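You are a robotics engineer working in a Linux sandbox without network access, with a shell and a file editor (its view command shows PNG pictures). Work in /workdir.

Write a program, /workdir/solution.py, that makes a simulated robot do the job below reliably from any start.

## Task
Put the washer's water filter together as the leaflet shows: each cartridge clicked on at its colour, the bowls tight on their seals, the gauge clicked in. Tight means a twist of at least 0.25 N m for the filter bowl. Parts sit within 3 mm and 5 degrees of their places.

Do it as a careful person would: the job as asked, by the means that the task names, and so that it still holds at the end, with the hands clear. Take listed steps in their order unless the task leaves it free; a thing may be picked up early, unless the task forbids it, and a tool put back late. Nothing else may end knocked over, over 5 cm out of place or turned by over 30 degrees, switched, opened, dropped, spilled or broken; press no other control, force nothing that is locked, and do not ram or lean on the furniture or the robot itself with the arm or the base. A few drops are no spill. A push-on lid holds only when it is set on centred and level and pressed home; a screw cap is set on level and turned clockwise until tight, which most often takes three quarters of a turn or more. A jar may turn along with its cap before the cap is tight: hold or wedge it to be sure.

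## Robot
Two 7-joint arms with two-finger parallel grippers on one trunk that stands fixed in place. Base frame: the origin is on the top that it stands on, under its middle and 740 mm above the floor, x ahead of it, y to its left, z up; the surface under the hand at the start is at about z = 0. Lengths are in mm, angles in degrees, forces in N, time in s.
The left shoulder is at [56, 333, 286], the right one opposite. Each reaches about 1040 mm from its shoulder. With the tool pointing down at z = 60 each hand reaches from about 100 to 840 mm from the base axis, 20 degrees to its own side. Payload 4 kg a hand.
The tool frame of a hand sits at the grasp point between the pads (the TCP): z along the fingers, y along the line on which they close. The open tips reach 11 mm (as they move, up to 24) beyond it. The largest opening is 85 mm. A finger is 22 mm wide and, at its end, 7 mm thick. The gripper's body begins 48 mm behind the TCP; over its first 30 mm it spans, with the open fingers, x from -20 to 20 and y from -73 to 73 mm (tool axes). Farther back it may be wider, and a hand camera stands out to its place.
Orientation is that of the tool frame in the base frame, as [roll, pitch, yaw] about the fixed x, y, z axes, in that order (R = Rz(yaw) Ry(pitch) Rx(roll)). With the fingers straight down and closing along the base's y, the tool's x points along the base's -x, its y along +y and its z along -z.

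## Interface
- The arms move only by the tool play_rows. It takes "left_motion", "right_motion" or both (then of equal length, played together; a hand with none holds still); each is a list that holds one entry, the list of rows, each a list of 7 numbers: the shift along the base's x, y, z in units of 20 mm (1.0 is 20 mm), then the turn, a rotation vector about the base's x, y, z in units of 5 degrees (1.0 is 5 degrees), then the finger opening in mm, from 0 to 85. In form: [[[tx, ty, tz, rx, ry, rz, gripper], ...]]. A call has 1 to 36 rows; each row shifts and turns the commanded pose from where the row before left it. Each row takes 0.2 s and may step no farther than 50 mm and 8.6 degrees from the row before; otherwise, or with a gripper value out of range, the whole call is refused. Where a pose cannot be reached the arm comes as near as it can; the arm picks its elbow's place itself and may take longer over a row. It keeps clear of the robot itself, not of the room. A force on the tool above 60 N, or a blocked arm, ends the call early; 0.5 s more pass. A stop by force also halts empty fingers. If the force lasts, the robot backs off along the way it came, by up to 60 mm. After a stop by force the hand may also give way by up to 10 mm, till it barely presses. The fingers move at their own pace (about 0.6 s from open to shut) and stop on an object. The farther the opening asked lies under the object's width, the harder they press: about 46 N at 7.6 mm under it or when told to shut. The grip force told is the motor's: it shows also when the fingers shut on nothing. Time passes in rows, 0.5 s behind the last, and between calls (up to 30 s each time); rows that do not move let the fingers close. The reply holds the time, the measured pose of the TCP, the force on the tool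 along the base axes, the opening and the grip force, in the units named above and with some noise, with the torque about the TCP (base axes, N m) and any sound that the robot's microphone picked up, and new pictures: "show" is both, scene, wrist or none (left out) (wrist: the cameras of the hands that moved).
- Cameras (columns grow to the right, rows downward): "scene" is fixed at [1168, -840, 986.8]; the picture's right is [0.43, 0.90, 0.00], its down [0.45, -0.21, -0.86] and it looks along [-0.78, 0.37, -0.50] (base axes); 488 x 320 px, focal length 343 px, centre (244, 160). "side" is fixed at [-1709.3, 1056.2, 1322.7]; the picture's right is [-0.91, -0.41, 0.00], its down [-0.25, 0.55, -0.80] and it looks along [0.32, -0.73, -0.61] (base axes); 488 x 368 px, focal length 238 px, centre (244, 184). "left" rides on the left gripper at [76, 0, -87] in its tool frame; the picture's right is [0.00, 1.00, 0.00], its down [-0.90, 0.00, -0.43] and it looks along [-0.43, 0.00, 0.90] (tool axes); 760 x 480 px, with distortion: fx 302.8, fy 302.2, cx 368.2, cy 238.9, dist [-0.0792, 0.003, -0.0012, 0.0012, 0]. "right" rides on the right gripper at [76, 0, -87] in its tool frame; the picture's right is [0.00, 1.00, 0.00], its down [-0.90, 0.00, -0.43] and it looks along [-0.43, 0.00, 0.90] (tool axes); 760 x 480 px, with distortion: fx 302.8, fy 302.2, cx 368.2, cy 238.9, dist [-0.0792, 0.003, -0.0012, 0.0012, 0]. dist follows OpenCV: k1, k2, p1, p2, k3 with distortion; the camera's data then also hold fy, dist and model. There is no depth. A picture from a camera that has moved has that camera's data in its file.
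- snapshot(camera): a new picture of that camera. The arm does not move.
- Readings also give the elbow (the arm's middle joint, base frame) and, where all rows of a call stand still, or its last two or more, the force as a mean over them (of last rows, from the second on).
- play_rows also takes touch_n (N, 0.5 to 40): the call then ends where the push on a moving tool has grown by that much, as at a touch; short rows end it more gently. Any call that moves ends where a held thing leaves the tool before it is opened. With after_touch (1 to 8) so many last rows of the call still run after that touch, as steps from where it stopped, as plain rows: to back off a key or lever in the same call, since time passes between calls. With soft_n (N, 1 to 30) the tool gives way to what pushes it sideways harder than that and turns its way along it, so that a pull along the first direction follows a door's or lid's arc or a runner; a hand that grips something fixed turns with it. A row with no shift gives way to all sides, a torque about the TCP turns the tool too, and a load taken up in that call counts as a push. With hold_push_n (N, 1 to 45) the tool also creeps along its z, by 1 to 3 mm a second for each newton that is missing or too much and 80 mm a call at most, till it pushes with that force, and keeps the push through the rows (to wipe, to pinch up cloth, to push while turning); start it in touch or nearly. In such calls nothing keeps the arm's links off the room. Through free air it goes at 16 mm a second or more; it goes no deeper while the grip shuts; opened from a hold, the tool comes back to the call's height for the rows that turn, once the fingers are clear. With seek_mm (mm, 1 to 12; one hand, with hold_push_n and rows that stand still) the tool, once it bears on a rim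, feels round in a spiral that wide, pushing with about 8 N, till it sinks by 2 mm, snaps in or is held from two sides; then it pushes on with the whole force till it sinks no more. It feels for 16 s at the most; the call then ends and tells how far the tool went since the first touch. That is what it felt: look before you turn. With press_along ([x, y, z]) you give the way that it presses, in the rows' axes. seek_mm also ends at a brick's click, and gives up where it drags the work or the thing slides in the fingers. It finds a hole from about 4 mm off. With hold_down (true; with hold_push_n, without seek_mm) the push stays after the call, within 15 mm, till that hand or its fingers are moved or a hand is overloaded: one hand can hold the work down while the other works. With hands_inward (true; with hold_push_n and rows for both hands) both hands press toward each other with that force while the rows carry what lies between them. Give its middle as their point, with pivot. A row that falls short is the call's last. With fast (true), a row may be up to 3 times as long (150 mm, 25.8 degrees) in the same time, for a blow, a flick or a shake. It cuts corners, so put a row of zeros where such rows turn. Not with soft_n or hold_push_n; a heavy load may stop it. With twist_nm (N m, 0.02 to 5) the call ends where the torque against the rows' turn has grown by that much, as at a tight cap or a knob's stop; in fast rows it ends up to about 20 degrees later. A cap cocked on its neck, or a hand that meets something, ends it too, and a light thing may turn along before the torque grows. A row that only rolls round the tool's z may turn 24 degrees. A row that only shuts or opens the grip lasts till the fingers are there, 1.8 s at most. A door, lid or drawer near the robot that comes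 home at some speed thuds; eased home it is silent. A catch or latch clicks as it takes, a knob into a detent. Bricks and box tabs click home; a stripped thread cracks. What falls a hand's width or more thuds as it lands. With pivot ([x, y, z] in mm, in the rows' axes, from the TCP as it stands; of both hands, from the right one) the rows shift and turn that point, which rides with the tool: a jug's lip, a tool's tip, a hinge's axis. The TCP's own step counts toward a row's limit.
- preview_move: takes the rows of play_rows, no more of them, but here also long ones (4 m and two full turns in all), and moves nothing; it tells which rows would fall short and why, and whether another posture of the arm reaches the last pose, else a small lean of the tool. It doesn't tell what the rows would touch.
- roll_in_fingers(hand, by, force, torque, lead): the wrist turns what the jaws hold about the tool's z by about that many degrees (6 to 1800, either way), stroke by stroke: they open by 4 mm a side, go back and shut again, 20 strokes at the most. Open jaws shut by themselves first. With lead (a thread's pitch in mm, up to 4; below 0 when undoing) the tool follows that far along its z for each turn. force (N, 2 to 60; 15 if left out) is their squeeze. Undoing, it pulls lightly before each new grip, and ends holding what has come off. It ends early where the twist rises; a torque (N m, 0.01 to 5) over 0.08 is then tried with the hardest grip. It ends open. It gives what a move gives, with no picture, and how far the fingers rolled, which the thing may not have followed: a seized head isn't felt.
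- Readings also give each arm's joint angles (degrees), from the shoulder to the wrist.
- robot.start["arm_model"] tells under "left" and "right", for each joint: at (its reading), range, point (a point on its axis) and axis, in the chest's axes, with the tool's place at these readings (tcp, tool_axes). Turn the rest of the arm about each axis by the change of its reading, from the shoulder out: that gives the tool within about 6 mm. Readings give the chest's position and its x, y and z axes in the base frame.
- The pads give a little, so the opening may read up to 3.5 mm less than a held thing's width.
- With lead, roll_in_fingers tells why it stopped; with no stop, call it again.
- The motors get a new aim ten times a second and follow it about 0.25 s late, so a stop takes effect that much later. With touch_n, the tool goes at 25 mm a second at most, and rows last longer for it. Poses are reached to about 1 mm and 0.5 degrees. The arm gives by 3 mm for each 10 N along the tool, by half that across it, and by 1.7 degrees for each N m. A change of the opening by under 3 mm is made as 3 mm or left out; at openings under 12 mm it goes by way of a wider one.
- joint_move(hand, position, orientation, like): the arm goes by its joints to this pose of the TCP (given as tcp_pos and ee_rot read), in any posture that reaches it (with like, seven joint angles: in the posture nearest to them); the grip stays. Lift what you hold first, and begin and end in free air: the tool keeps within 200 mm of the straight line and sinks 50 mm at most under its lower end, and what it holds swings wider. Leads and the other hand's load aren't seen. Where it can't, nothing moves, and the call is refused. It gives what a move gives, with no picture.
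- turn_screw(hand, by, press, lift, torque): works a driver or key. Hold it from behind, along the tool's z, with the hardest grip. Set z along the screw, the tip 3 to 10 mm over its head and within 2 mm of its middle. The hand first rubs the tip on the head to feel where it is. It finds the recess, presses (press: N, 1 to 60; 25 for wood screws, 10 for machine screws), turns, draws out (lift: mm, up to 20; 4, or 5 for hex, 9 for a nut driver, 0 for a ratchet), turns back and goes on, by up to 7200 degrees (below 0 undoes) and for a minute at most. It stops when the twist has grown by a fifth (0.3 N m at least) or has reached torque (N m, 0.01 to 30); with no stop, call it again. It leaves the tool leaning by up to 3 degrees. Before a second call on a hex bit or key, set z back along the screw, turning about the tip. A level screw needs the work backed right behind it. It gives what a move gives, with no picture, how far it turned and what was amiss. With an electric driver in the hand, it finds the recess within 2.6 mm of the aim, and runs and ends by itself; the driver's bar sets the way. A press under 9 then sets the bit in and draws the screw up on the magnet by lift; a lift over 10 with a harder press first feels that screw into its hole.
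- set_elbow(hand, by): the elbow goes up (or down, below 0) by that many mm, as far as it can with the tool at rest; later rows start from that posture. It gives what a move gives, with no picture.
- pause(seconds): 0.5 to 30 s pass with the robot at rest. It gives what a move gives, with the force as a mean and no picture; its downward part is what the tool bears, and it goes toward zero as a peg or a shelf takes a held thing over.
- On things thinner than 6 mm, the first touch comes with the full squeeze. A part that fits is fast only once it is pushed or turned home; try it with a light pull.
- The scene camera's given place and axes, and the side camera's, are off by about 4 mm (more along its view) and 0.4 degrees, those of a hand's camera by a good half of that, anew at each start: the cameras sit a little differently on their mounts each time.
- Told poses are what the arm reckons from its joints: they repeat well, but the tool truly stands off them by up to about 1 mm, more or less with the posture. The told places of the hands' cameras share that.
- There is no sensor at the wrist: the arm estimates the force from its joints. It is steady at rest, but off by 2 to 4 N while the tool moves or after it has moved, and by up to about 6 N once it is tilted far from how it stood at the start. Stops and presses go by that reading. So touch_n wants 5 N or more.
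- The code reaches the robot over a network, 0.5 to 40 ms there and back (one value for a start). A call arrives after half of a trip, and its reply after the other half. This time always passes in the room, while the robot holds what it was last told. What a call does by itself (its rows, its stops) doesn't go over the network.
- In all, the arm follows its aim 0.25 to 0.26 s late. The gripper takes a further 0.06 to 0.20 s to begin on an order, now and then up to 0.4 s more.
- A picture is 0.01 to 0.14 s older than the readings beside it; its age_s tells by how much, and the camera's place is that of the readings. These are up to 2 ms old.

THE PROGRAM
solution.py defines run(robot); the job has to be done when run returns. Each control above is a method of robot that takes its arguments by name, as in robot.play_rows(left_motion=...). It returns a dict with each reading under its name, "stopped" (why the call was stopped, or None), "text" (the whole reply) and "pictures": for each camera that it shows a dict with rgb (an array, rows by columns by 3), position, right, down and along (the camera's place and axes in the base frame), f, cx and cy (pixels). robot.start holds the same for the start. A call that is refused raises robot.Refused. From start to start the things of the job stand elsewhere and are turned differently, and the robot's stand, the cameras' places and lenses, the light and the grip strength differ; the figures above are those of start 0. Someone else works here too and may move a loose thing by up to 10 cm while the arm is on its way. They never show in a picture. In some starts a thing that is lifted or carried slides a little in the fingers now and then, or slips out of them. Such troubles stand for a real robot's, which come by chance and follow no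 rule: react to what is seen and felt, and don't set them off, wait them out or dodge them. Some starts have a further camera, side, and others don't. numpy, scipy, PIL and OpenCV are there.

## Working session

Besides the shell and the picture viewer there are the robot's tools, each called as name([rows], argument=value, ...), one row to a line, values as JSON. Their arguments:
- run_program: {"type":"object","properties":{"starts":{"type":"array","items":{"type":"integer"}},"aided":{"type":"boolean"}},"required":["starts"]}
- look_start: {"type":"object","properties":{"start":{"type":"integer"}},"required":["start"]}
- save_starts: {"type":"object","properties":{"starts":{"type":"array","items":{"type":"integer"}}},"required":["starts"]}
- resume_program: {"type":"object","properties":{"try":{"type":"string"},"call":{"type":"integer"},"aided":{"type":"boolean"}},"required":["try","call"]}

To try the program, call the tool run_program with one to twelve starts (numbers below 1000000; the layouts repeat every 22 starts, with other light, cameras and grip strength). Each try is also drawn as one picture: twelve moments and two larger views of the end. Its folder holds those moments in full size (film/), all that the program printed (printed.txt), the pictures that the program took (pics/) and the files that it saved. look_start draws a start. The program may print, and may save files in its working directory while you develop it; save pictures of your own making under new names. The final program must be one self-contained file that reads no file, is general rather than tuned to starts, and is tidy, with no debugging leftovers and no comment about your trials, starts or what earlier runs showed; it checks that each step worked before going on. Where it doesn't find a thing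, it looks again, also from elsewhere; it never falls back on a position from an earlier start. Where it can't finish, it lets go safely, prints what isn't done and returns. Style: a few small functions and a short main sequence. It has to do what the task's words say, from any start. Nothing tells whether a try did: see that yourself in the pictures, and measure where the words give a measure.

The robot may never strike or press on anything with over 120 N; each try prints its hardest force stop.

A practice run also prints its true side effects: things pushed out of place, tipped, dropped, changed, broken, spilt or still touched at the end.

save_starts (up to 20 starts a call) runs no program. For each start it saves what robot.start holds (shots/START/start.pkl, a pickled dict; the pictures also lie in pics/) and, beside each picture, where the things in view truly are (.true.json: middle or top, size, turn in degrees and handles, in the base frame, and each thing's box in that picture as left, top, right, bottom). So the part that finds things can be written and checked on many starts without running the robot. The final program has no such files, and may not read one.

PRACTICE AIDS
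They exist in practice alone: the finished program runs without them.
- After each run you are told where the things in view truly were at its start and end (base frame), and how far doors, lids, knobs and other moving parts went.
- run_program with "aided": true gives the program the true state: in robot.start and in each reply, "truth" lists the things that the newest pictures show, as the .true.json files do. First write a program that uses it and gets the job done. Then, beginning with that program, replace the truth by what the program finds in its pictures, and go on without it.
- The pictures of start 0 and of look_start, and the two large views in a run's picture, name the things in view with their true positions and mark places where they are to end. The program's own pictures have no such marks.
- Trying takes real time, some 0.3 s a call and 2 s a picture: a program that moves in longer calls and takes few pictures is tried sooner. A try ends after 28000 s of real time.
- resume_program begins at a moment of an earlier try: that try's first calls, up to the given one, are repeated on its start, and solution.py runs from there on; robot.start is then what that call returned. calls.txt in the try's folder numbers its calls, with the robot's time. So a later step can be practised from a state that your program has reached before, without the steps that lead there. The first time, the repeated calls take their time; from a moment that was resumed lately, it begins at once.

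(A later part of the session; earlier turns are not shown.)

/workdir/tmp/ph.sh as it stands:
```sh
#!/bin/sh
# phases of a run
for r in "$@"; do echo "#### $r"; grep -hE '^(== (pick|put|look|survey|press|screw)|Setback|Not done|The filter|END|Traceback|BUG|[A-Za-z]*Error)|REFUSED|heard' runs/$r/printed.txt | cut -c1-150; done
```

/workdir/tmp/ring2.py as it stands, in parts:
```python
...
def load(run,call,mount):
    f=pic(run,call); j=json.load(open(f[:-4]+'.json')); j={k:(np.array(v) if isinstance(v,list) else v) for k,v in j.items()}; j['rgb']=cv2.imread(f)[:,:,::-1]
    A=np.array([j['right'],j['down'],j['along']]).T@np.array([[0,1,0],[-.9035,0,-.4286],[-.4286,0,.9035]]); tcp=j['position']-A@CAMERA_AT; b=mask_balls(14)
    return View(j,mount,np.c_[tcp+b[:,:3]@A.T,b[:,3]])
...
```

run_program(starts=[5,26,30], aided=true)

```text
start 5: the program ran to its end; ended at 2565 s after 978 calls; force stops 0; side effects: pj shorts on the floor; pj shorts was pushed out of place; picture: runs/021_start5/film.png
truly, at the start (base frame, mm): filter head middle [272.0, -81.0, 30.0], turned -11.0 degrees; seal ring middle [238.0, 311.0, 19.0], turned -87.0 degrees; seal ring middle [242.0, 239.0, 19.0], turned -87.0 degrees; seal ring middle [247.0, 167.0, 19.0], turned -87.0 degrees; sediment cartridge middle [332.0, 244.0, 47.0], turned -87.0 degrees; filter bowl middle [365.0, -276.0, 35.0], turned -98.0 degrees; carbon cartridge middle [349.0, 332.0, 24.0], turned 157.0 degrees; filter bowl middle [341.0, -377.0, 35.0], turned 16.0 degrees; resin cartridge middle [367.0, 172.0, 24.0], turned 108.0 degrees; filter bowl middle [144.0, -324.0, 27.0], turned -179.0 degrees; pressure gauge middle [261.0, -257.0, 25.0], turned -176.0 degrees; blue shorts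 middle [539.0, -399.0, 33.0], its own corners (two of the hem, then the upper outer ends) [[493.0, -389.0, 1.0], [502.0, -519.0, 1.0], [607.0, -517.0, 6.0], [632.0, -369.0, 2.0]], the middle of its top edge [559.0, -475.0, 1.0], 18% lying open; filter leaflet middle [570.0, -50.0, 133.0], turned -85.0 degrees; bowl board middle [276.0, -295.0, 11.0], turned -89.0 degrees; seal board middle [287.0, 242.0, 9.0], turned -87.0 degrees
truly, at the end (base frame, mm): filter head middle [274.0, -82.0, 30.0], turned -11.0 degrees; seal ring middle [364.0, -69.0, 38.0], turned -12.0 degrees; seal ring middle [280.0, -53.0, 38.0], turned 4.0 degrees; seal ring middle [196.0, -37.0, 38.0], turned 3.0 degrees; sediment cartridge middle [197.0, -37.0, 75.0], turned -11.0 degrees; filter bowl middle [197.0, -37.0, 85.0], turned 25.0 degrees; carbon cartridge middle [280.0, -53.0, 75.0], turned 19.0 degrees; filter bowl middle [280.0, -53.0, 85.0], turned 9.0 degrees; resin cartridge middle [363.0, -69.0, 75.0], turned -9.0 degrees; filter bowl middle [144.0, -324.0, 27.0], turned -179.0 degrees; pressure gauge middle [268.0, -251.0, 25.0], turned 150.0 degrees; seal board middle [287.0, 242.0, 9.0], turned -87.0 degrees; filter leaflet middle [342.0, -423.0, 50.0], turned -85.0 degrees; bowl board middle [276.0, -295.0, 11.0], turned -89.0 degrees
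truly, parts that move: iron heat dial turns from 0 (shut) to 270 (open) degrees: 0 at the start, 0 to 0 on the way, 0 at the end
 -152] dq2 
  #954 snap right
  #955 jm r t2487 p[294.5, -373.5, 264.3] F[-0.6, -1.1, 0.8] Tz-0.01 w84.8/0.1 q[-82, -12, -58, 120, -11, 67, -156] dq1 
  #956 jm r t2488 p[294.7, -270.2, 280.2] F[-0.2, -1.4, 1.8] Tz0.07 w84.8/0.0 q[-57, -13, -56, 117, -12, 71, -158] dq0 
  #957 snap right
  #958 jm r t2503 p[331.9, -118.2, 280.2] F[0.1, -1.2, 1.3] Tz-0.03 w84.8/0.0 q[-16, 18, -69, 103, 18, 72, 113] dq0 
  #959 snap right
  #960 jm r t2514 p[352.2, -75.6, 279.9] F[-1.1, -1.8, 0.0] Tz0.04 w84.8/0.1 q[3, 20, -51, 96, 16, 72, -87] dq4 
  #961 snap right
  #962 jm r t2517 p[388.8, -213.9, 270.8] F[-0.8, 0.3, 0.7] Tz-0.09 w84.8/0.1 q[0, 12, -26, 102, 8, 70, -40] dq0 
  #963 jm r t2520 p[376.7, -340.8, 279.5] F[-0.2, 0.7, 0.6] Tz0.05 w84.8/0.1 q[-8, 4, -7, 108, 0, 68, 7] dq6 
  #964 snap right
  #965 jm r t2522 p[385.0, -520.6, 279.9] F[-0.5, 0.3, 1.2] Tz-0.05 w84.8/0.2 q[-30, 11, 1, 99, 0, 69, 33] dq1 
  #966 snap right
== survey 22s [np.float64(-760.0), np.float64(564.0)] 
   > head m0.86 at[274.3 -81.2  30. ] tilt0.0 err[0.3 0.8 0. ] truetilt0 
   > bowl m0.52 at[ 142.1 -323.3   25.2] tilt90.0 err[-1.9  0.7 -1.8] truetilt90
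== pick_up t2522 bowl left cost41 open61 tilt38 place[ 143.7 -293.2   36.3]
  #967 jm r t2548 p[123.2, -481.2, 381.9] F[-0.8, -2.7, 0.3] Tz0.05 w84.8/0.0 q[-32, -24, 19, 109, 8, 93, 49] dq0 
  #968 rows[0.0, 0.0, 0.0]r0o61 l t2549 p[413.0, 491.2, 209.6] F[-0.5, 0.0, -1.4] Tz0.11 w61.2/0.1  
  #969 jm l t2553 p[541.6, 291.0, 154.3] F[-0.2, 0.3, -0.7] Tz-0.14 w61.2/0.0 q[45, 50, 79, 103, -62, 74, -43] dq2 
  #970 jm l t2556 p[518.6, -29.6, 143.3] F[1.2, 0.4, -2.3] Tz-0.1 w61.2/0.1 q[64, 45, 56, 99, -71, 57, 11] dq0 
  #971 jm left REFUSED it found no way there; nothing moved
  #972 jm l t2559 p[361.2, -197.7, 137.9] F[1.3, 0.6, -0.8] Tz0.05 w61.2/0.0 q[77, 41, 41, 100, -76, 46, 43] dq1 
  #973 jm left REFUSED it found no way there; nothing moved
  #974 jm left REFUSED it found no way there; nothing moved
  #975 jm l t2561 p[257.7, -256.8, 141.0] F[0.3, 1.2, -1.1] Tz0.07 w61.2/0.1 q[82, 40, 32, 100, -77, 41, 59] dq1 
  #976 jm left REFUSED it found no way there; nothing moved
Setback: refused: it found no way there; nothing moved
== withdraw t2561
== clear_hands t2561
  #977 jm l t2563 p[521.8, 53.5, 143.2] F[0.0, -0.8, -1.2] Tz0.02 w61.2/0.0 q[58, 42, 56, 99, -60, 60, 56] dq3 
  #978 jm l t2565 p[493.1, 404.2, 210.9] F[-1.1, 0.6, -1.7] Tz0.02 w61.2/0.1 q[37, 46, 85, 98, -46, 81, 55] dq3 
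== clear_hands t2565
Not done: bowl, gauge
END t 2564.9

start 26: the program ran to its end; ended at 1622 s after 708 calls; force stops 0; side effects: none; picture: runs/021_start26/film.png
truly, at the start (base frame, mm): filter head middle [260.0, -1.0, 30.0], turned -27.0 degrees; seal ring middle [267.0, 338.0, 19.0], turned -98.0 degrees; seal ring middle [257.0, 267.0, 19.0], turned -98.0 degrees; seal ring middle [246.0, 196.0, 19.0], turned -98.0 degrees; sediment cartridge middle [468.0, 192.0, 16.0], turned 161.0 degrees; filter bowl middle [376.0, -236.0, 35.0], turned 54.0 degrees; carbon cartridge middle [396.0, 314.0, 24.0], turned 79.0 degrees; filter bowl middle [416.0, -342.0, 27.0], turned -7.0 degrees; resin cartridge middle [313.0, 176.0, 24.0], turned 97.0 degrees; filter bowl middle [203.0, -359.0, 35.0], turned 33.0 degrees; pressure gauge middle [235.0, -228.0, 25.0], turned 25.0 degrees; filter leaflet middle [576.0, -19.0, 133.0], turned -91.0 degrees; seal board middle [301.0, 261.0, 9.0], turned -98.0 degrees
truly, at the end (base frame, mm): filter head middle [262.0, -2.0, 30.0], turned -27.0 degrees; seal ring middle [352.0, -13.0, 38.0], turned -73.0 degrees; seal ring middle [275.0, 24.0, 38.0], turned -10.0 degrees; seal ring middle [200.0, 63.0, 38.0], turned -165.0 degrees; sediment cartridge middle [200.0, 63.0, 76.0], turned -26.0 degrees; filter bowl middle [352.0, -14.0, 85.0], turned 119.0 degrees; carbon cartridge middle [276.0, 25.0, 75.0], turned 162.0 degrees; filter bowl middle [276.0, 25.0, 85.0], turned -101.0 degrees; resin cartridge middle [352.0, -14.0, 75.0], turned 93.0 degrees; filter bowl middle [200.0, 63.0, 85.0], turned -5.0 degrees; pressure gauge middle [204.0, -23.0, 30.0], turned -153.0 degrees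; seal board middle [301.0, 261.0, 9.0], turned -98.0 degrees; bowl board middle [287.0, -315.0, 11.0], turned -89.0 degrees; blue shorts middle [537.0, -399.0, 32.0], its own corners (two of the hem, then the upper outer ends) [[493.0, -389.0, 1.0], [503.0, -520.0, 1.0], [607.0, -517.0, 6.0], [632.0, -369.0, 2.0]], the middle of its top edge [559.0, -475.0, 1.0], 18% lying open; filter leaflet middle [576.0, -19.0, 133.0], turned -91.0 degrees
truly, parts that move: iron heat dial turns from 0 (shut) to 270 (open) degrees: 0 at the start, 0 to 0 on the way, 0 at the end
/37.0   head pan, tilt: [-14.4, 58.8]
  #693 rows[0.0, 0.0, 0.0]r0o0 hold20 seek5 l t1589 p[201.7, -27.4, 56.4] F[9.4, -4.1, 5.6] Tz-0.18 w37.2/36.5   the left tool went since the first touch: [-0.9, 1.0, 0.0] head pan, tilt: [-14.4, 58.8]
  #694 rows[0.0, 0.0, 0.0]r0o47 l t1591 p[201.9, -27.4, 56.4] F[0.5, 0.6, -0.6] Tz-0.1 w47.2/0.1   head pan, tilt: [-14.4, 58.8]
  #695 rows[0.0, 0.0, 111.2]r0o47 l t1592 p[195.5, -22.4, 164.3] F[1.1, 0.7, 0.3] Tz-0.05 w47.2/0.1   head pan, tilt: [-14.4, 58.8]
  #696 rows[6.4, -5.0, 3.3]r0o47 l t1593 p[202.3, -26.7, 166.4] F[0.1, 1.2, -0.3] Tz-0.18 w47.2/0.1   head pan, tilt: [-14.4, 58.8]
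== press_home t1593 gauge
== feel_top t1593 gauge
  #697 rows[0.0, 0.0, 0.0]r0o0 l t1594 p[202.0, -28.0, 166.5] F[-0.5, 0.7, -0.9] Tz-0.15 w0.0/28.5   head pan, tilt: [-14.4, 58.8]
  #698 jm l t1605 p[205.0, -23.7, 180.2] F[-0.3, 0.8, 0.2] Tz-0.1 w0.0/28.4 q[68, 19, 0, 110, 0, 52, 52] dq0  head pan, tilt: [-14.4, 58.8]
  #699 snap left
   > measure_head head m0.92 at[262.7  -0.9  30. ] tilt0.0 err[0.7 1.1 0. ] truetilt0 moved [-1.   1.3  0. ]
  #700 rows[-0.8, 1.4, -70.1]r0o0 touc12 l t1608 p[204.2, -22.1, 110.2] F[0.4, -0.1, 0.0] Tz-0.01 w0.0/28.2   head pan, tilt: [-14.4, 58.8]
  #701 rows[0.0, -0.2, -46.1]r0o0 touc7 l t1611 p[205.2, -22.9, 71.5] F[0.3, 0.2, 2.8] Tz0.07 w0.0/28.3   the force on the tool changed by as much as was asked; the  head pan, tilt: [-14.4, 58.8]
  #702 rows[0.0, 0.0, 0.0]r0o0 hold45 l t1613 p[205.1, -22.8, 69.9] F[-3.5, 8.3, 45.5] Tz0.07 w0.0/27.0   head pan, tilt: [-14.4, 58.8] heard: snap
  #703 rows[0.0, 0.0, 110.3]r0o0 l t1614 p[204.2, -21.7, 162.0] F[0.9, 1.1, -0.3] Tz-0.08 w0.0/28.7   head pan, tilt: [-14.4, 58.8]
  #704 rows[0.9, -1.1, 18.2]r0o0 l t1615 p[205.3, -23.2, 179.9] F[-0.2, -0.1, -0.3] Tz-0.19 w0.0/27.9   head pan, tilt: [-14.4, 58.8]
== withdraw t1615
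== clear_hands t1615
  #705 jm l t1617 p[281.0, 69.9, 182.8] F[0.7, 1.6, -0.2] Tz-0.12 w0.0/28.3 q[64, 21, 8, 108, 8, 62, 55] dq2  head pan, tilt: [-14.4, 58.8]
  #706 jm l t1619 p[352.1, 182.7, 155.1] F[0.1, 0.5, 0.4] Tz-0.16 w0.0/29.0 q[52, 31, 36, 105, -14, 69, 53] dq3  head pan, tilt: [-14.4, 58.8]
  #707 jm l t1621 p[447.8, 298.3, 169.3] F[-0.4, 0.4, -0.1] Tz-0.21 w0.0/28.6 q[44, 40, 68, 102, -38, 75, 51] dq4  head pan, tilt: [-14.4, 58.8]
  #708 jm l t1622 p[494.3, 404.3, 210.8] F[-0.6, -0.1, 0.0] Tz-0.15 w0.0/28.6 q[37, 46, 85, 97, -46, 81, 55] dq3  head pan, tilt: [-14.4, 58.8]
== clear_hands t1622
The filter is assembled.
END t 1622.3

start 30: the program ran to its end; ended at 2010 s after 674 calls; force stops 0; side effects: none; picture: runs/021_start30/film.png
truly, at the start (base frame, mm): filter head middle [273.0, 84.0, 30.0], turned 0.0 degrees; seal ring middle [242.0, 388.0, 19.0], turned -95.0 degrees; seal ring middle [236.0, 317.0, 19.0], turned -95.0 degrees; seal ring middle [230.0, 245.0, 19.0], turned -95.0 degrees; sediment cartridge middle [327.0, 279.0, 24.0], turned 100.0 degrees; filter bowl middle [313.0, -216.0, 35.0], turned 47.0 degrees; carbon cartridge middle [363.0, 401.0, 24.0], turned 171.0 degrees; filter bowl middle [396.0, -275.0, 32.0], turned -41.0 degrees; resin cartridge middle [403.0, 229.0, 16.0], turned -12.0 degrees; filter bowl middle [240.0, -315.0, 53.0], turned -90.0 degrees; pressure gauge middle [169.0, -217.0, 19.0], turned -90.0 degrees; filter leaflet middle [546.0, 15.0, 133.0], turned -84.0 degrees; iron middle [140.0, 820.0, 215.0], turned 70.0 degrees; seal board middle [281.0, 313.0, 9.0], turned -95.0 degrees; bowl board middle [285.0, -265.0, 11.0], turned -90.0 degrees
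truly, at the end (base frame, mm): filter head middle [273.0, 84.0, 30.0], turned 0.0 degrees; seal ring middle [241.0, 401.0, 15.0], turned -95.0 degrees; seal ring middle [273.0, 113.0, 38.0], turned -82.0 degrees; seal ring middle [188.0, 114.0, 38.0], turned -2.0 degrees; sediment cartridge middle [323.0, 279.0, 24.0], turned 178.0 degrees; filter bowl middle [313.0, -216.0, 35.0], turned 47.0 degrees; carbon cartridge middle [362.0, 403.0, 24.0], turned 93.0 degrees; filter bowl middle [396.0, -275.0, 32.0], turned -41.0 degrees; resin cartridge middle [403.0, 229.0, 16.0], turned -12.0 degrees; filter bowl middle [240.0, -315.0, 53.0], turned -90.0 degrees; pressure gauge middle [169.0, -217.0, 19.0], turned -90.0 degrees; seal board middle [280.0, 313.0, 9.0], turned -94.0 degrees; blue shorts middle [539.0, -349.0, 33.0], its own corners (two of the hem, then the upper outer ends) [[493.0, -339.0, 1.0], [502.0, -469.0, 1.0], [607.0, -468.0, 6.0], [632.0, -319.0, 2.0]], the middle of its top edge [559.0, -425.0, 1.0], 18% lying open; bowl board middle [285.0, -265.0, 11.0], turned -90.0 degrees; iron middle [140.0, 820.0, 215.0], turned 70.0 degrees
truly, parts that move: iron heat dial turns from 0 (shut) to 270 (open) degrees: 0 at the start, 0 to 0 on the way, 0 at the end
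snap right
  #661 jm r t1950 p[361.6, -341.4, 279.9] F[0.1, 2.7, -0.2] Tz0.03 w85.0/0.0 q[-73, 15, -83, 109, 15, 70, -11] dq1 
  #662 snap right
  #663 jm r t1952 p[381.3, -436.8, 280.0] F[0.3, 3.1, 1.3] Tz0.06 w85.0/0.0 q[-73, 17, -69, 104, 17, 71, 21] dq2 
  #664 snap right
== survey 48s [np.float64(-584.0), np.float64(612.0)] 
   > head m0.89 at[272.4  83.9  30. ] tilt0.0 err[-0.6 -0.1  0. ] truetilt0 
   > ring m1.00 at[241.1 400.5  14.3] tilt13.0 err[ 0.1 -0.5 -0.7] truetilt14 
   > sediment m0.92 at[322.9 279.   23.8] tilt90.0 err[-0.1  0.  -0.2] truetilt90 
   > carbon m0.98 at[362.  403.2  22.7] tilt90.0 err[ 0.   0.2 -1.3] truetilt90 
   > resin m0.97 at[402.2 229.4  15.7] tilt90.0 err[-0.8  0.4 -0.3] truetilt90 
   > bowl m0.91 at[ 311.8 -215.5   35.1] tilt90.0 err[-1.2  0.5  0.1] truetilt90 
   > bowl m0.82 at[ 396.5 -274.8   31.1] tilt97.2 err[ 0.5  0.2 -0.9] truetilt97 
   > bowl m0.88 at[ 239.9 -315.1   53.6] tilt0.0 err[-0.1 -0.1  0.6] truetilt0 
   > gauge m0.85 at[ 168.2 -216.8   18.3] tilt90.0 err[-0.8  0.2 -0.7] truetilt90
== pick_up t1952 ring left cost14 open16 tilt20 place[255.6 429.5  29.7]
  #665 jm r t1984 p[391.4, -470.7, 293.4] F[-0.1, 3.2, -0.2] Tz-0.05 w85.0/0.0 q[-70, 16, -59, 98, 14, 74, 7] dq2 
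  #666 rows[0.0, 0.0, 0.0]r0o16 l t1986 p[413.0, 491.2, 209.7] F[-0.4, 0.2, 0.2] Tz-0.01 w16.1/0.1  
  #667 jm l t1999 p[255.9, 429.4, 139.7] F[0.9, 1.8, -1.0] Tz0.01 w16.1/0.0 q[14, 58, 101, 130, -45, 93, 145] dq5 
  #668 snap left
   > pick_up ring m1.00 at[241.1 399.7  14.3] tilt13.0 err[ 0.1 -1.3 -0.7] truetilt14 moved [ 0.1 -0.8 -0. ]
  #669 rows[-0.2, -0.7, -50.0]r0o16 touc12 l t2001 p[254.9, 428.8, 89.7] F[-0.6, -0.3, -0.1] Tz0.06 w16.1/0.0  
  #670 snap left
   > pick_up ring m1.00 at[240.9 399.7  14.3] tilt13.0 err[-0.1 -1.3 -0.7] truetilt14 moved [-0.2 -0.1  0. ]
  #671 rows[0.6, -0.2, -10.0]r0o16 touc12 l t2002 p[255.1, 428.3, 79.6] F[-0.3, 0.4, 0.6] Tz0.1 w16.1/0.0  
  #672 rows[0.4, 0.3, -49.9]r0o16 touc5 l t2005 p[256.0, 429.3, 35.6] F[2.2, 1.7, 1.2] Tz-0.08 w16.1/0.1   the force on the tool changed by as much as was asked; the 
Setback: something is in the way to the ring
== withdraw t2005
== clear_hands t2005
  #673 rows[0.0, 0.0, 104.1]r0o16 l t2006 p[255.9, 428.2, 140.2] F[1.1, 0.1, 0.1] Tz-0.15 w16.1/0.0  
  #674 jm l t2010 p[412.7, 491.1, 209.6] F[1.1, 0.9, 0.4] Tz-0.21 w16.1/0.1 q[28, 56, 104, 107, -54, 92, 85] dq3 
== clear_hands t2010
Not done: ring, sediment, carbon, resin, bowl, bowl, bowl, gauge
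END t 2010.3
```

```bash
cd /workdir; tmp/ph.sh 021_start5 | head -70
```

```text
#### 021_start5
== survey 65s [np.float64(-632.0), np.float64(564.0)] 
== pick_up t92 ring right cost4 open16 tilt0 place[264.6 149.6  40.8]
== pick_up t169 ring right cost4 open16 tilt0 place[260.4 221.6  40.9]
== pick_up t206 ring right cost4 open16 tilt0 place[244.8 286.9  40.9]
== look_at_ends t245 carbon
== pick_up t250 sediment right cost4 open46 tilt0 place[332.4 244.5  69.6]
  #137 rows[0.0, 0.0, 0.0]r0o0 hold25 seek5 r t294 p[193.9, -34.1, 98.4] F[-0.4, 0.8, 1.2] Tz0.04 w32.4/43.7   it sank and bears again, or is held fro
== press_home t297 sediment
== pick_up t311 carbon left cost9 open46 tilt45 place[360.1 362.4  33.8]
  #169 rows[0.0, 0.0, 0.0]r0o0 hold25 seek5 l t369 p[288.8, -47.0, 107.6] F[2.3, 0.2, -3.1] Tz-0.2 w31.6/43.2   it sank and bears again, or is held fr
== press_home t371 carbon
== pick_up t389 resin right cost9 open46 tilt45 place[336.5 162.3  34. ]
== press_home t450 resin
  #211 rows[0.0, 0.0, 0.0]r0o0 hold45 r t464 p[363.7, -67.9, 137.9] F[-6.1, -5.4, 44.7] Tz-0.05 w0.0/33.8   heard: snap
== pick_up t466 bowl left cost10 open68 tilt45 place[ 346.8 -261.3   35.1]
== screw_tight t522 bowl
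== pick_up t654 bowl left cost9 open68 tilt45 place[ 335.7 -354.2   34.2]
== screw_tight t717 bowl
== pick_up t827 bowl left cost27 open61 tilt47 place[ 145.8 -290.8   36. ]
  #402 jm left REFUSED it found no way there; nothing moved
  #404 jm left REFUSED it found no way there; nothing moved
  #406 jm left REFUSED it found no way there; nothing moved
  #407 jm left REFUSED it found no way there; nothing moved
Setback: refused: it found no way there; nothing moved
== survey 22s [np.float64(-632.0), np.float64(564.0)] 
== pick_up t971 bowl left cost25 open68 tilt31 place[ 150.1 -298.2   38.2]
  #451 jm left REFUSED it found no way there; nothing moved
  #453 jm left REFUSED it found no way there; nothing moved
  #454 jm left REFUSED it found no way there; nothing moved
  #456 jm left REFUSED it found no way there; nothing moved
Setback: refused: it found no way there; nothing moved
== survey 21s [np.float64(-632.0), np.float64(564.0)] 
== pick_up t1116 bowl left cost25 open68 tilt31 place[ 150.2 -298.3   37.8]
  #501 jm left REFUSED it found no way there; nothing moved
  #503 jm left REFUSED it found no way there; nothing moved
  #504 jm left REFUSED it found no way there; nothing moved
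  #506 jm left REFUSED it found no way there; nothing moved
Setback: refused: it found no way there; nothing moved
== survey 24s [np.float64(-632.0), np.float64(564.0)] 
== pick_up t1259 bowl left cost25 open68 tilt31 place[ 149.9 -298.2   38.1]
  #550 jm left REFUSED it found no way there; nothing moved
  #551 jm left REFUSED it found no way there; nothing moved
  #552 jm left REFUSED it found no way there; nothing moved
  #553 jm left REFUSED it found no way there; nothing moved
Setback: refused: it found no way there; nothing moved
== survey 26s [np.float64(-632.0), np.float64(564.0)] 
== pick_up t1420 bowl left cost28 open68 tilt31 place[ 149.4 -298.4   37.9]
  #609 jm left REFUSED it found no way there; nothing moved
  #611 jm left REFUSED it found no way there; nothing moved
  #613 jm left REFUSED it found no way there; nothing moved
  #614 jm left REFUSED it found no way there; nothing moved
Setback: refused: it found no way there; nothing moved
== survey 26s [np.float64(-632.0), np.float64(564.0)] 
== pick_up t1580 bowl left cost28 open61 tilt47 place[ 145.6 -290.8   35.8]
  #662 jm left REFUSED it found no way there; nothing moved
  #664 jm left REFUSED it found no way there; nothing moved
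  #665 jm left REFUSED it found no way there; nothing moved
  #667 jm left REFUSED it found no way there; nothing moved
Setback: refused: it found no way there; nothing moved
== survey 27s [np.float64(-632.0), np.float64(564.0)] 
== pick_up t1754 bowl left cost26 open68 tilt31 place[ 149.5 -298.6   38. ]
  #718 jm left REFUSED it found no way there; nothing moved
  #719 jm left REFUSED it found no way there; nothing moved
  #721 jm left REFUSED it found no way there; nothing moved
  #722 jm left REFUSED it found no way there; nothing moved
Setback: refused: it found no way there; nothing moved
== survey 25s [np.float64(-632.0), np.float64(564.0)] 
== pick_up t1900 bowl left cost25 open68 tilt31 place[ 149.9 -298.3   38.5]
  #765 jm left REFUSED it found no way there; nothing moved
```

View /workdir/runs/021_start5/film.png

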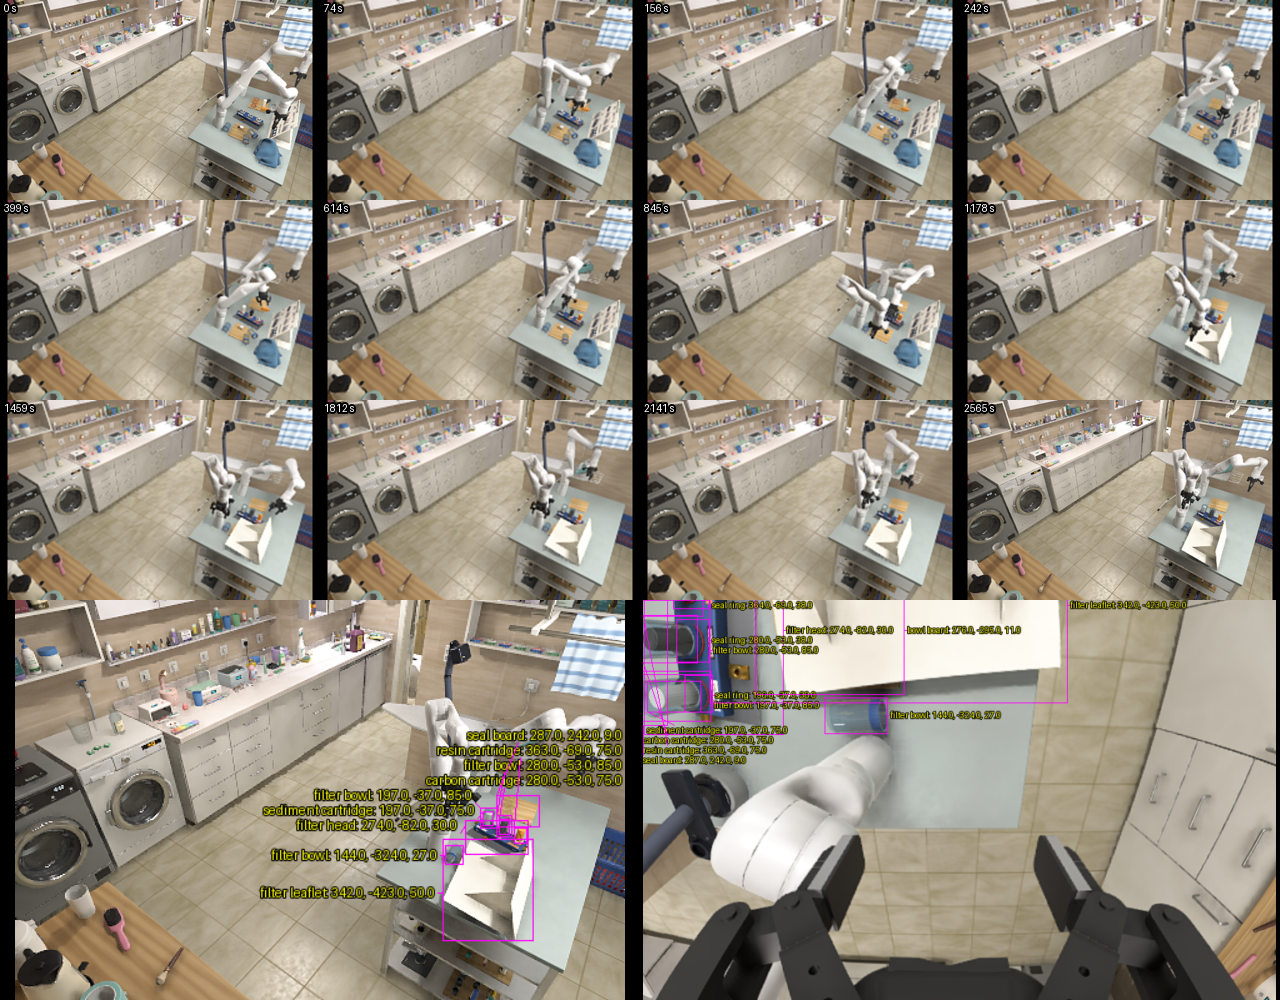

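```bash
cd /workdir && awk '/== pick_up t827/{f=1} f{print; n++} n>85{exit}' runs/021_start5/printed.txt | grep -v ' snap ' | cut -c1-170
```

```text
== pick_up t827 bowl left cost27 open61 tilt47 place[ 145.8 -290.8   36. ]
  #395 jm r t832 p[385.4, -231.6, 239.1] F[-0.1, 0.9, 1.0] Tz-0.02 w0.0/35.4 q[-30, 25, -66, 105, 24, 72, -42] dq3 
  #396 jm r t834 p[381.3, -436.2, 226.6] F[-0.2, 1.5, 1.2] Tz-0.03 w0.0/35.4 q[-68, 34, -77, 106, 33, 75, -18] dq2 
  #397 jm r t836 p[270.2, -617.8, 229.2] F[1.0, 0.5, 0.6] Tz-0.1 w0.0/35.3 q[-108, 45, -93, 107, 45, 80, 4] dq2 
  #398 rows[0.0, 0.0, 0.0]r0o61 l t837 p[467.2, 555.7, 230.0] F[-0.9, -0.2, -1.1] Tz0.09 w62.8/0.1  
  #399 jm l t840 p[508.0, 340.0, 198.4] F[0.1, -0.4, -1.1] Tz0.14 w62.8/0.1 q[-42, 48, -77, 94, 48, 78, -91] dq3 
  #400 jm l t842 p[443.6, 138.7, 170.2] F[-0.2, 0.3, -1.1] Tz0.1 w62.8/0.1 q[-16, 50, -78, 100, 52, 75, -82] dq4 
  #401 jm l t844 p[394.7, -103.3, 130.1] F[1.1, 0.1, -0.7] Tz0.09 w62.8/0.0 q[7, 60, -78, 104, 78, 55, -74] dq3 
  #402 jm left REFUSED it found no way there; nothing moved
  #403 jm l t845 p[290.5, -215.1, 129.9] F[1.9, -0.3, -0.8] Tz-0.15 w62.8/0.1 q[18, 64, -78, 106, 92, 46, -71] dq2 
  #404 jm left REFUSED it found no way there; nothing moved
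  #405 jm l t847 p[221.3, -258.6, 135.0] F[2.3, 0.7, -1.0] Tz-0.22 w62.8/0.1 q[24, 67, -79, 107, 100, 42, -71] dq2 
  #406 jm left REFUSED it found no way there; nothing moved
  #407 jm left REFUSED it found no way there; nothing moved
Setback: refused: it found no way there; nothing moved
== clear_hands t847
  #408 rows[0.0, 0.0, 0.0]r0o73 l t848 p[221.3, -258.4, 135.0] F[2.1, 0.8, -1.1] Tz-0.22 w72.8/0.0  
  #409 rows[0.0, 0.0, 0.0]r0o85 l t849 p[221.3, -258.4, 135.0] F[2.2, 0.8, -1.1] Tz-0.2 w85.2/0.3  
  #410 jm l t852 p[355.1, -23.6, 170.9] F[0.0, 0.0, -0.5] Tz-0.06 w85.2/0.0 q[-8, 46, -80, 116, 64, 44, -91] dq3 
  #411 jm l t854 p[388.2, 290.7, 205.4] F[0.0, -2.1, -0.7] Tz0.05 w85.2/0.0 q[-49, 43, -92, 114, 46, 74, -111] dq3 
  #412 jm l t857 p[324.4, 444.2, 226.3] F[0.2, -0.5, -1.0] Tz0.01 w85.2/0.1 q[-91, 27, -90, 118, 30, 66, -110] dq3 
  #413 jm l t860 p[193.4, 378.7, 202.4] F[0.0, 0.3, -3.5] Tz0.02 w85.2/0.0 q[-87, -2, -61, 132, -2, 64, -156] dq1 
  #414 jm l t861 p[290.9, 354.3, 250.3] F[-0.8, -0.5, -2.4] Tz0.15 w85.2/0.1 q[-80, -13, -60, 122, -12, 65, -159] dq1 
  #416 jm l t869 p[276.0, 315.8, 224.3] F[-0.4, -1.0, -1.3] Tz0.28 w85.2/0.1 q[-44, -7, -41, 128, -5, 58, -36] dq2 
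  #417 jm l t876 p[254.4, 281.0, 187.6] F[-0.5, 0.0, -2.1] Tz0.08 w85.2/0.0 q[-22, -2, -36, 133, 0, 52, 90] dq9 
  #418 jm l t880 p[300.1, 286.2, 250.4] F[0.0, -0.8, -2.6] Tz-0.22 w85.2/0.1 q[9, -5, -1, 122, 0, 62, 161] dq1 
  #420 jm l t882 p[267.1, 193.2, 234.4] F[0.6, -0.5, -1.5] Tz0.07 w85.2/0.1 q[18, -1, -10, 122, -5, 61, 151] dq14 
  #421 jm l t884 p[201.8, 119.3, 218.9] F[-0.5, -0.9, -1.3] Tz-0.01 w85.2/0.0 q[47, 2, 0, 123, -8, 60, 139] dq8 
  #422 jm l t886 p[236.0, 69.4, 224.8] F[0.6, 0.4, -1.7] Tz0.09 w85.2/0.1 q[70, 10, 25, 113, -12, 63, 137] dq3 
  #423 jm l t888 p[265.7, 13.9, 250.1] F[1.0, 0.3, -1.6] Tz0.06 w85.2/0.1 q[100, 18, 56, 104, -16, 67, 136] dq1 
  #425 jm l t897 p[342.6, 28.6, 249.4] F[0.4, -0.6, -1.5] Tz0.36 w85.2/0.2 q[95, 31, 74, 98, -31, 75, -31] dq2 
  #427 jm l t901 p[365.2, 254.2, 249.8] F[0.2, 0.1, 0.0] Tz0.26 w85.2/0.1 q[80, 40, 108, 114, -38, 82, 30] dq2 
  #429 jm l t904 p[351.0, 372.6, 250.1] F[-0.6, -0.5, -1.4] Tz0.17 w85.2/0.1 q[61, 38, 112, 117, -36, 81, 65] dq2 
  #431 jm l t913 p[413.0, 491.4, 209.2] F[0.1, -0.8, -0.9] Tz0.26 w85.2/0.0 q[27, 58, 106, 107, -55, 94, -94] dq1 
  #432 rows[0.0, 0.0, 0.0]r0o85 r t914 p[270.2, -617.4, 229.3] F[1.3, 0.4, 0.8] Tz-0.07 w84.8/0.1  
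  #433 jm r t922 p[330.4, -427.7, 279.8] F[-0.8, -0.3, 0.7] Tz-0.09 w84.8/0.0 q[-92, 30, -102, 111, 30, 77, 134] dq2 
  #435 jm r t930 p[291.4, -356.5, 262.3] F[0.0, 1.3, -0.3] Tz-0.04 w84.8/0.2 q[-72, 6, -72, 114, 7, 74, -12] dq5 
  #436 jm r t938 p[293.3, -293.3, 280.3] F[-0.3, -0.8, 0.5] Tz-0.02 w84.8/0.1 q[-59, -13, -54, 118, -11, 71, -163] dq0 
  #438 jm r t954 p[282.0, -152.4, 279.7] F[0.8, -0.4, 0.4] Tz-0.06 w84.8/0.0 q[-60, -10, -86, 111, -10, 70, 130] dq3 
  #440 jm r t964 p[365.6, -158.9, 249.8] F[-0.2, 0.2, 1.4] Tz-0.03 w84.8/0.1 q[-17, 18, -59, 106, 17, 66, -66] dq3 
  #442 jm r t967 p[417.7, -245.3, 280.3] F[-0.3, 0.2, 1.7] Tz-0.03 w84.8/0.0 q[-34, 20, -62, 99, 18, 72, -28] dq1 
  #444 jm r t969 p[398.4, -355.6, 281.3] F[0.4, 1.5, 0.2] Tz-0.03 w84.8/0.0 q[-60, 17, -69, 104, 16, 71, -17] dq2 
  #445 jm r t971 p[349.6, -445.8, 280.1] F[0.7, 0.0, 1.0] Tz-0.04 w84.8/0.0 q[-88, 15, -79, 108, 15, 70, -8] dq2 
== survey 22s [np.float64(-632.0), np.float64(564.0)] 
   > head m0.89 at[274.3 -81.2  30. ] tilt0.0 err[0.3 0.8 0. ] truetilt0 
   > bowl m0.77 at[ 143.5 -322.7   26.3] tilt90.0 err[-0.5  1.3 -0.7] truetilt90 
   > gauge m0.83 at[ 260.3 -256.7   23.8] tilt0.0 err[-0.7  0.3 -1.2] truetilt0
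== pick_up t971 bowl left cost25 open68 tilt31 place[ 150.1 -298.2   38.2]
  #447 jm r t997 p[272.2, -543.2, 296.4] F[1.4, 0.9, 1.1] Tz0.02 w84.8/0.0 q[-116, 27, -99, 107, 27, 79, 11] dq0 
  #448 rows[0.0, 0.0, 0.0]r0o68 l t998 p[413.1, 491.2, 209.3] F[0.3, -0.8, -0.9] Tz0.24 w68.4/0.0  
  #449 jm l t1001 p[469.7, 253.8, 177.9] F[0.7, -0.4, -1.6] Tz0.05 w68.4/0.0 q[42, 52, 80, 97, -56, 97, -62] dq0 
  #450 jm l t1003 p[371.1, -1.7, 206.8] F[1.4, 0.4, -2.5] Tz-0.17 w68.4/0.2 q[56, 45, 54, 88, -56, 99, -31] dq0 
  #451 jm left REFUSED it found no way there; nothing moved
  #452 jm l t1006 p[299.5, -151.4, 164.5] F[0.8, 0.5, -2.4] Tz-0.01 w68.4/0.0 q[66, 49, 38, 75, -53, 88, 4] dq2 
  #453 jm left REFUSED it found no way there; nothing moved
  #454 jm left REFUSED it found no way there; nothing moved
  #455 jm l t1008 p[234.9, -228.7, 153.2] F[0.6, 0.8, -2.4] Tz0.15 w68.4/0.1 q[71, 51, 29, 68, -51, 83, 22] dq1 
  #456 jm left REFUSED it found no way there; nothing moved
Setback: refused: it found no way there; nothing moved
== clear_hands t1008
  #457 rows[0.0, 0.0, 0.0]r0o85 l t1009 p[234.7, -228.4, 153.0] F[0.6, 0.6, -2.4] Tz0.15 w85.2/0.1  
  #458 jm l t1015 p[399.4, 163.0, 198.9] F[-0.1, -0.9, -2.1] Tz0.0 w85.2/0.0 q[61, 46, 72, 93, -38, 94, -72] dq0 
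  #459 jm l t1018 p[338.3, 410.9, 249.9] F[0.3, -1.2, -0.8] Tz0.11 w85.2/0.0 q[52, 42, 115, 118, -38, 84, -131] dq1 
  #461 jm l t1027 p[362.1, 183.1, 175.7] F[0.1, 0.2, -0.4] Tz-0.09 w85.2/0.2 q[83, 32, 83, 119, -37, 62, 11] dq0 
  #462 jm l t1029 p[301.3, 115.0, 175.7] F[0.0, 0.2, -0.9] Tz0.02 w85.2/0.1 q[89, 18, 59, 121, -20, 51, 10] dq3 
  #463 jm l t1031 p[256.9, 316.8, 189.5] F[-0.3, 0.3, -0.7] Tz0.29 w85.2/0.1 q[77, -16, 61, 138, 18, 52, 11] dq1 
  #464 jm l t1034 p[268.4, 311.4, 233.7] F[0.4, -0.3, -0.6] Tz0.14 w85.2/0.1 q[38, -16, 25, 133, 9, 56, 47] dq1 
  #465 jm l t1036 p[270.8, 295.4, 258.6] F[-0.3, 0.4, -0.9] Tz0.15 w85.2/0.1 q[0, -16, -9, 129, 0, 59, 83] dq0 
  #466 jm l t1039 p[275.0, 267.2, 258.7] F[0.1, -1.4, -0.5] Tz0.27 w85.2/0.0 q[-34, -15, -41, 125, -8, 63, 118] dq3 
  #467 jm l t1041 p[285.3, 230.3, 243.3] F[0.3, 0.5, -0.7] Tz0.06 w85.2/0.1 q[-70, -11, -78, 120, -13, 65, 149] dq5 
  #468 jm l t1042 p[304.4, 231.2, 249.7] F[0.6, -0.6, -1.6] Tz0.24 w85.2/0.1 q[-70, -9, -81, 118, -10, 64, 149] dq5 
  #470 jm l t1044 p[281.8, 100.9, 250.7] F[-0.6, -0.3, -0.9] Tz0.05 w85.2/0.1 q[-76, -17, -104, 110, -17, 66, 129] dq0 
```

```bash
cd /workdir && tmp/ph.sh 021_start26 | head -50; grep -E "RING|nudge" runs/021_start*/printed.txt | head -30 | cut -c1-150
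```

```text
#### 021_start26
== survey 66s [np.float64(-632.0), np.float64(564.0)] 
== pick_up t104 ring right cost4 open16 tilt0 place[228.4 178.2  40.9]
== pick_up t178 ring right cost2 open16 tilt0 place[269.5 245.6  40.8]
== pick_up t209 ring right cost4 open16 tilt0 place[260.5 314.3  41. ]
== look_at_ends t257 resin
== pick_up t265 resin right cost6 open46 tilt25 place[341.1 179.6  36.6]
Setback: the resin is not where it was
== survey 38s [np.float64(-632.0), np.float64(564.0)] 
== look_at_ends t402 resin
== pick_up t438 resin right cost13 open46 tilt45 place[287.  153.9  33.2]
  #189 jm right REFUSED it found no way there; nothing moved
  #198 rows[0.0, 0.0, 0.0]r0o0 hold25 seek5 r t497 p[340.6, -7.8, 107.6] F[-1.8, -0.9, 0.0] Tz0.18 w31.6/36.2   it sank and bears again, or is held fr
== press_home t500 resin
== pick_up t514 carbon right cost14 open46 tilt35 place[381.6 321.6  34.8]
  #232 rows[0.0, 0.0, 0.0]r0o0 hold25 seek5 r t561 p[263.4, 31.6, 91.8] F[-0.9, -0.6, 1.2] Tz0.02 w31.6/36.6   it sank and bears again, or is held fro
== press_home t564 carbon
== pick_up t580 sediment right cost5 open85 tilt15 place[468.  193.1  19.5]
== put_down t598
  #254 jm right REFUSED it found no way there; nothing moved
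  #256 jm right REFUSED it found no way there; nothing moved
== pick_up t622 sediment left cost13 open46 tilt45 place[404.5 425.1  26.5]
== press_home t681 sediment
  #304 rows[0.0, 0.0, 0.0]r0o0 hold45 r t707 p[197.3, 65.4, 138.5] F[-4.2, -9.4, 44.1] Tz-0.05 w0.0/26.9   head pan, tilt: [-14.4, 58.8] heard: snap
== pick_up t709 bowl right cost12 open68 tilt60 place[ 214.4 -378.7   35.1]
== screw_tight t754 bowl
== pick_up t881 bowl right cost18 open68 tilt47 place[ 413.2 -355.7   30.8]
== screw_tight t930 bowl
== pick_up t1062 bowl left cost16 open68 tilt35 place[ 358.2 -250.7   34.7]
Setback: the bowl is not where it was
== survey 20s [np.float64(-632.0), np.float64(564.0)] 
== pick_up t1169 bowl right cost13 open68 tilt38 place[ 380.3 -249.9   39.2]
Setback: something is in the way to the bowl
== survey 24s [np.float64(-632.0), np.float64(564.0)] 
== pick_up t1325 bowl right cost22 open68 tilt38 place[ 401.6 -316.1   31.3]
== screw_tight t1404 bowl
== pick_up t1522 gauge left cost6 open52 tilt15 place[ 238.3 -224.3   50.6]
== press_home t1593 gauge
  #702 rows[0.0, 0.0, 0.0]r0o0 hold45 l t1613 p[205.1, -22.8, 69.9] F[-3.5, 8.3, 45.5] Tz0.07 w0.0/27.0   head pan, tilt: [-14.4, 58.8] heard: snap
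The filter is assembled.
END t 1622.3
runs/021_start26/printed.txt:   > RING 0 23 [([197.0, 64.0, 38.0], 0)]
runs/021_start26/printed.txt:   > RING 0 23 [([273.0, 24.0, 38.0], 0)]
runs/021_start26/printed.txt:   > RING 10 36 [([346.0, -13.0, 47.0], 20)]
runs/021_start26/printed.txt:== nudge_ring t239 ring
runs/021_start26/printed.txt:   > RING 0 23 [([350.0, -13.0, 38.0], 0)]
runs/021_start30/printed.txt:   > RING 0 22 [([188.0, 114.0, 38.0], 0)]
runs/021_start30/printed.txt:   > RING 0 23 [([273.0, 113.0, 38.0], 0)]
runs/021_start5/printed.txt:   > RING 0 23 [([194.0, -35.0, 38.0], 0)]
runs/021_start5/printed.txt:   > RING 0 23 [([278.0, -53.0, 38.0], 0)]
runs/021_start5/printed.txt:   > RING 0 22 [([362.0, -69.0, 38.0], 0)]
```

```bash
cd /workdir && python3 - <<'EOF'
import pickle,glob
for f in sorted(glob.glob('runs/021_start5/**/rec_*_survey.pkl',recursive=True))[:4]:
    r=pickle.load(open(f,'rb')); print(f,[(t['name'],t['centre']) for t in r['truth'] if 'leaf' in t['name'] or 'short' in t['name']])
EOF
awk '/== pick_up t1116/{f=1} f{print; n++} n>14{exit}' runs/021_start5/printed.txt | grep -v ' snap ' | cut -c1-170; awk '/#470 jm/{f=1} f{print; n++} n>32{exit}' runs/021_start5/printed.txt | grep -v ' snap ' | cut -c1-150
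```

```text
runs/021_start5/rec_0446_survey.pkl [('blue shorts', [539.0, -399.0, 33.0])]
runs/021_start5/rec_0496_survey.pkl [('blue shorts', [539.0, -399.0, 33.0])]
runs/021_start5/rec_0545_survey.pkl [('filter leaflet', [357.0, -351.0, 47.0])]
runs/021_start5/rec_0604_survey.pkl [('filter leaflet', [357.0, -351.0, 47.0])]
== pick_up t1116 bowl left cost25 open68 tilt31 place[ 150.2 -298.3   37.8]
  #497 jm r t1141 p[273.4, -617.0, 227.4] F[0.2, 0.7, 0.4] Tz-0.07 w84.8/0.1 q[-106, 32, -77, 107, 33, 69, 18] dq2 
  #498 rows[0.0, 0.0, 0.0]r0o68 l t1142 p[412.6, 491.5, 209.5] F[-0.3, -0.8, -1.3] Tz-0.07 w68.4/0.0  
  #499 jm l t1146 p[536.0, 238.9, 148.4] F[-0.1, 0.8, -1.6] Tz0.06 w68.4/0.2 q[44, 56, 77, 89, -57, 89, -36] dq0 
  #500 jm l t1150 p[437.0, -134.4, 139.9] F[1.7, 0.2, -1.4] Tz0.23 w68.4/0.0 q[62, 55, 49, 70, -60, 84, 23] dq1 
  #501 jm left REFUSED it found no way there; nothing moved
  #502 jm l t1152 p[306.9, -231.9, 137.1] F[0.9, 0.4, -2.2] Tz0.05 w68.4/0.1 q[71, 55, 39, 66, -58, 83, 33] dq2 
  #503 jm left REFUSED it found no way there; nothing moved
  #504 jm left REFUSED it found no way there; nothing moved
  #505 jm l t1153 p[231.4, -268.2, 139.4] F[1.4, -0.3, -3.0] Tz-0.05 w68.4/0.0 q[74, 54, 32, 64, -54, 80, 37] dq0 
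  #506 jm left REFUSED it found no way there; nothing moved
Setback: refused: it found no way there; nothing moved
== clear_hands t1153
  #507 rows[0.0, 0.0, 0.0]r0o85 l t1156 p[230.6, -268.6, 140.3] F[0.9, 0.0, -3.1] Tz0.0 w85.2/0.1  
  #508 jm l t1159 p[223.7, -104.4, 221.3] F[0.8, 0.7, -0.8] Tz0.08 w85.2/0.0 q[66, 28, 14, 90, -27, 71, -8] dq1 
  #470 jm l t1044 p[281.8, 100.9, 250.7] F[-0.6, -0.3, -0.9] Tz0.05 w85.2/0.1 q[-76, -17, -104, 110, -17, 66, 129] dq0 
  #472 jm l t1047 p[257.3, 113.6, 282.1] F[0.1, 0.6, -1.4] Tz0.17 w85.2/0.0 q[-37, -14, -70, 114, -14, 65, 106] dq2 
  #473 jm l t1050 p[240.3, 126.1, 279.7] F[1.2, -0.1, -0.3] Tz0.14 w85.2/0.1 q[8, -8, -34, 118, -6, 63, 78] dq1 
  #474 jm l t1052 p[226.3, 134.3, 242.9] F[0.7, 0.6, 0.0] Tz-0.03 w85.2/0.0 q[43, -2, -6, 122, 0, 61, 52] dq6 
  #475 jm l t1054 p[158.8, -7.0, 165.7] F[1.0, -0.3, -1.1] Tz0.05 w85.2/0.0 q[72, 17, -2, 116, 1, 47, 50] dq2 
  #476 jm l t1057 p[296.9, 27.0, 191.7] F[-0.3, -0.4, -1.1] Tz0.11 w85.2/0.1 q[74, 24, 31, 103, -13, 64, 9] dq4 
  #477 jm l t1059 p[409.9, 63.9, 280.1] F[0.4, -1.3, -1.7] Tz0.02 w85.2/0.0 q[81, 31, 70, 90, -29, 80, -29] dq2 
  #479 jm l t1064 p[339.7, 238.6, 250.2] F[0.5, 0.0, -0.4] Tz0.04 w85.2/0.0 q[88, 39, 112, 117, -36, 81, 52] dq2 
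  #481 jm l t1067 p[337.3, 413.3, 249.4] F[1.2, 0.3, -2.1] Tz0.21 w85.2/0.2 q[54, 38, 112, 118, -35, 81, 84] dq3 
  #483 jm l t1076 p[412.6, 491.5, 209.5] F[-0.3, -1.0, -1.1] Tz-0.08 w85.2/0.0 q[27, 58, 106, 107, -55, 94, -94] dq2 
  #484 jm r t1084 p[265.6, -527.1, 250.2] F[0.4, 1.2, 0.8] Tz0.0 w84.8/0.2 q[-151, -17, -88, 115, -18, 67, -121] dq3 
  #486 jm r t1087 p[303.8, -422.4, 268.1] F[0.0, -0.6, 1.3] Tz-0.05 w84.8/0.0 q[-110, -15, -71, 116, -15, 69, -131] dq0 
  #487 jm r t1089 p[297.7, -323.3, 280.0] F[0.5, -1.3, -0.4] Tz-0.08 w84.8/0.0 q[-67, -13, -54, 117, -11, 71, -140] dq0 
  #489 jm r t1104 p[250.7, -111.1, 279.7] F[0.1, 0.1, 0.2] Tz-0.12 w84.8/0.0 q[-54, -11, -88, 111, -12, 70, 138] dq2 
  #491 jm r t1112 p[338.4, -127.5, 280.1] F[-1.2, 0.1, -0.1] Tz-0.04 w84.8/0.0 q[-89, -19, -105, 103, -19, 73, -4] dq4 
  #493 jm r t1114 p[355.4, -302.2, 280.1] F[0.1, -0.1, 0.7] Tz0.0 w84.8/0.0 q[-102, -14, -90, 110, -15, 71, 13] dq0 
  #495 jm r t1116 p[377.8, -435.1, 250.3] F[-0.1, 0.7, 1.2] Tz-0.07 w84.8/0.1 q[-71, 18, -66, 108, 18, 66, 27] dq2 
== survey 21s [np.float64(-632.0), np.float64(564.0)] 
   > head m0.89 at[274.2 -81.1  30. ] tilt0.0 err[0.2 0.9 0. ] truetilt0 
   > bowl m0.80 at[ 143.7 -322.8   25.9] tilt90.0 err[-0.3  1.2 -1.1] truetilt90 
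   > gauge m0.81 at[ 260.3 -256.8   23.3] tilt0.0 err[-0.7  0.2 -1.7] truetilt0
== pick_up t1116 bowl left cost25 open68 tilt31 place[ 150.2 -298.3   37.8]
  #497 jm r t1141 p[273.4, -617.0, 227.4] F[0.2, 0.7, 0.4] Tz-0.07 w84.8/0.1 q[-106, 32, -77, 107, 33, 69, 18] dq2 
```

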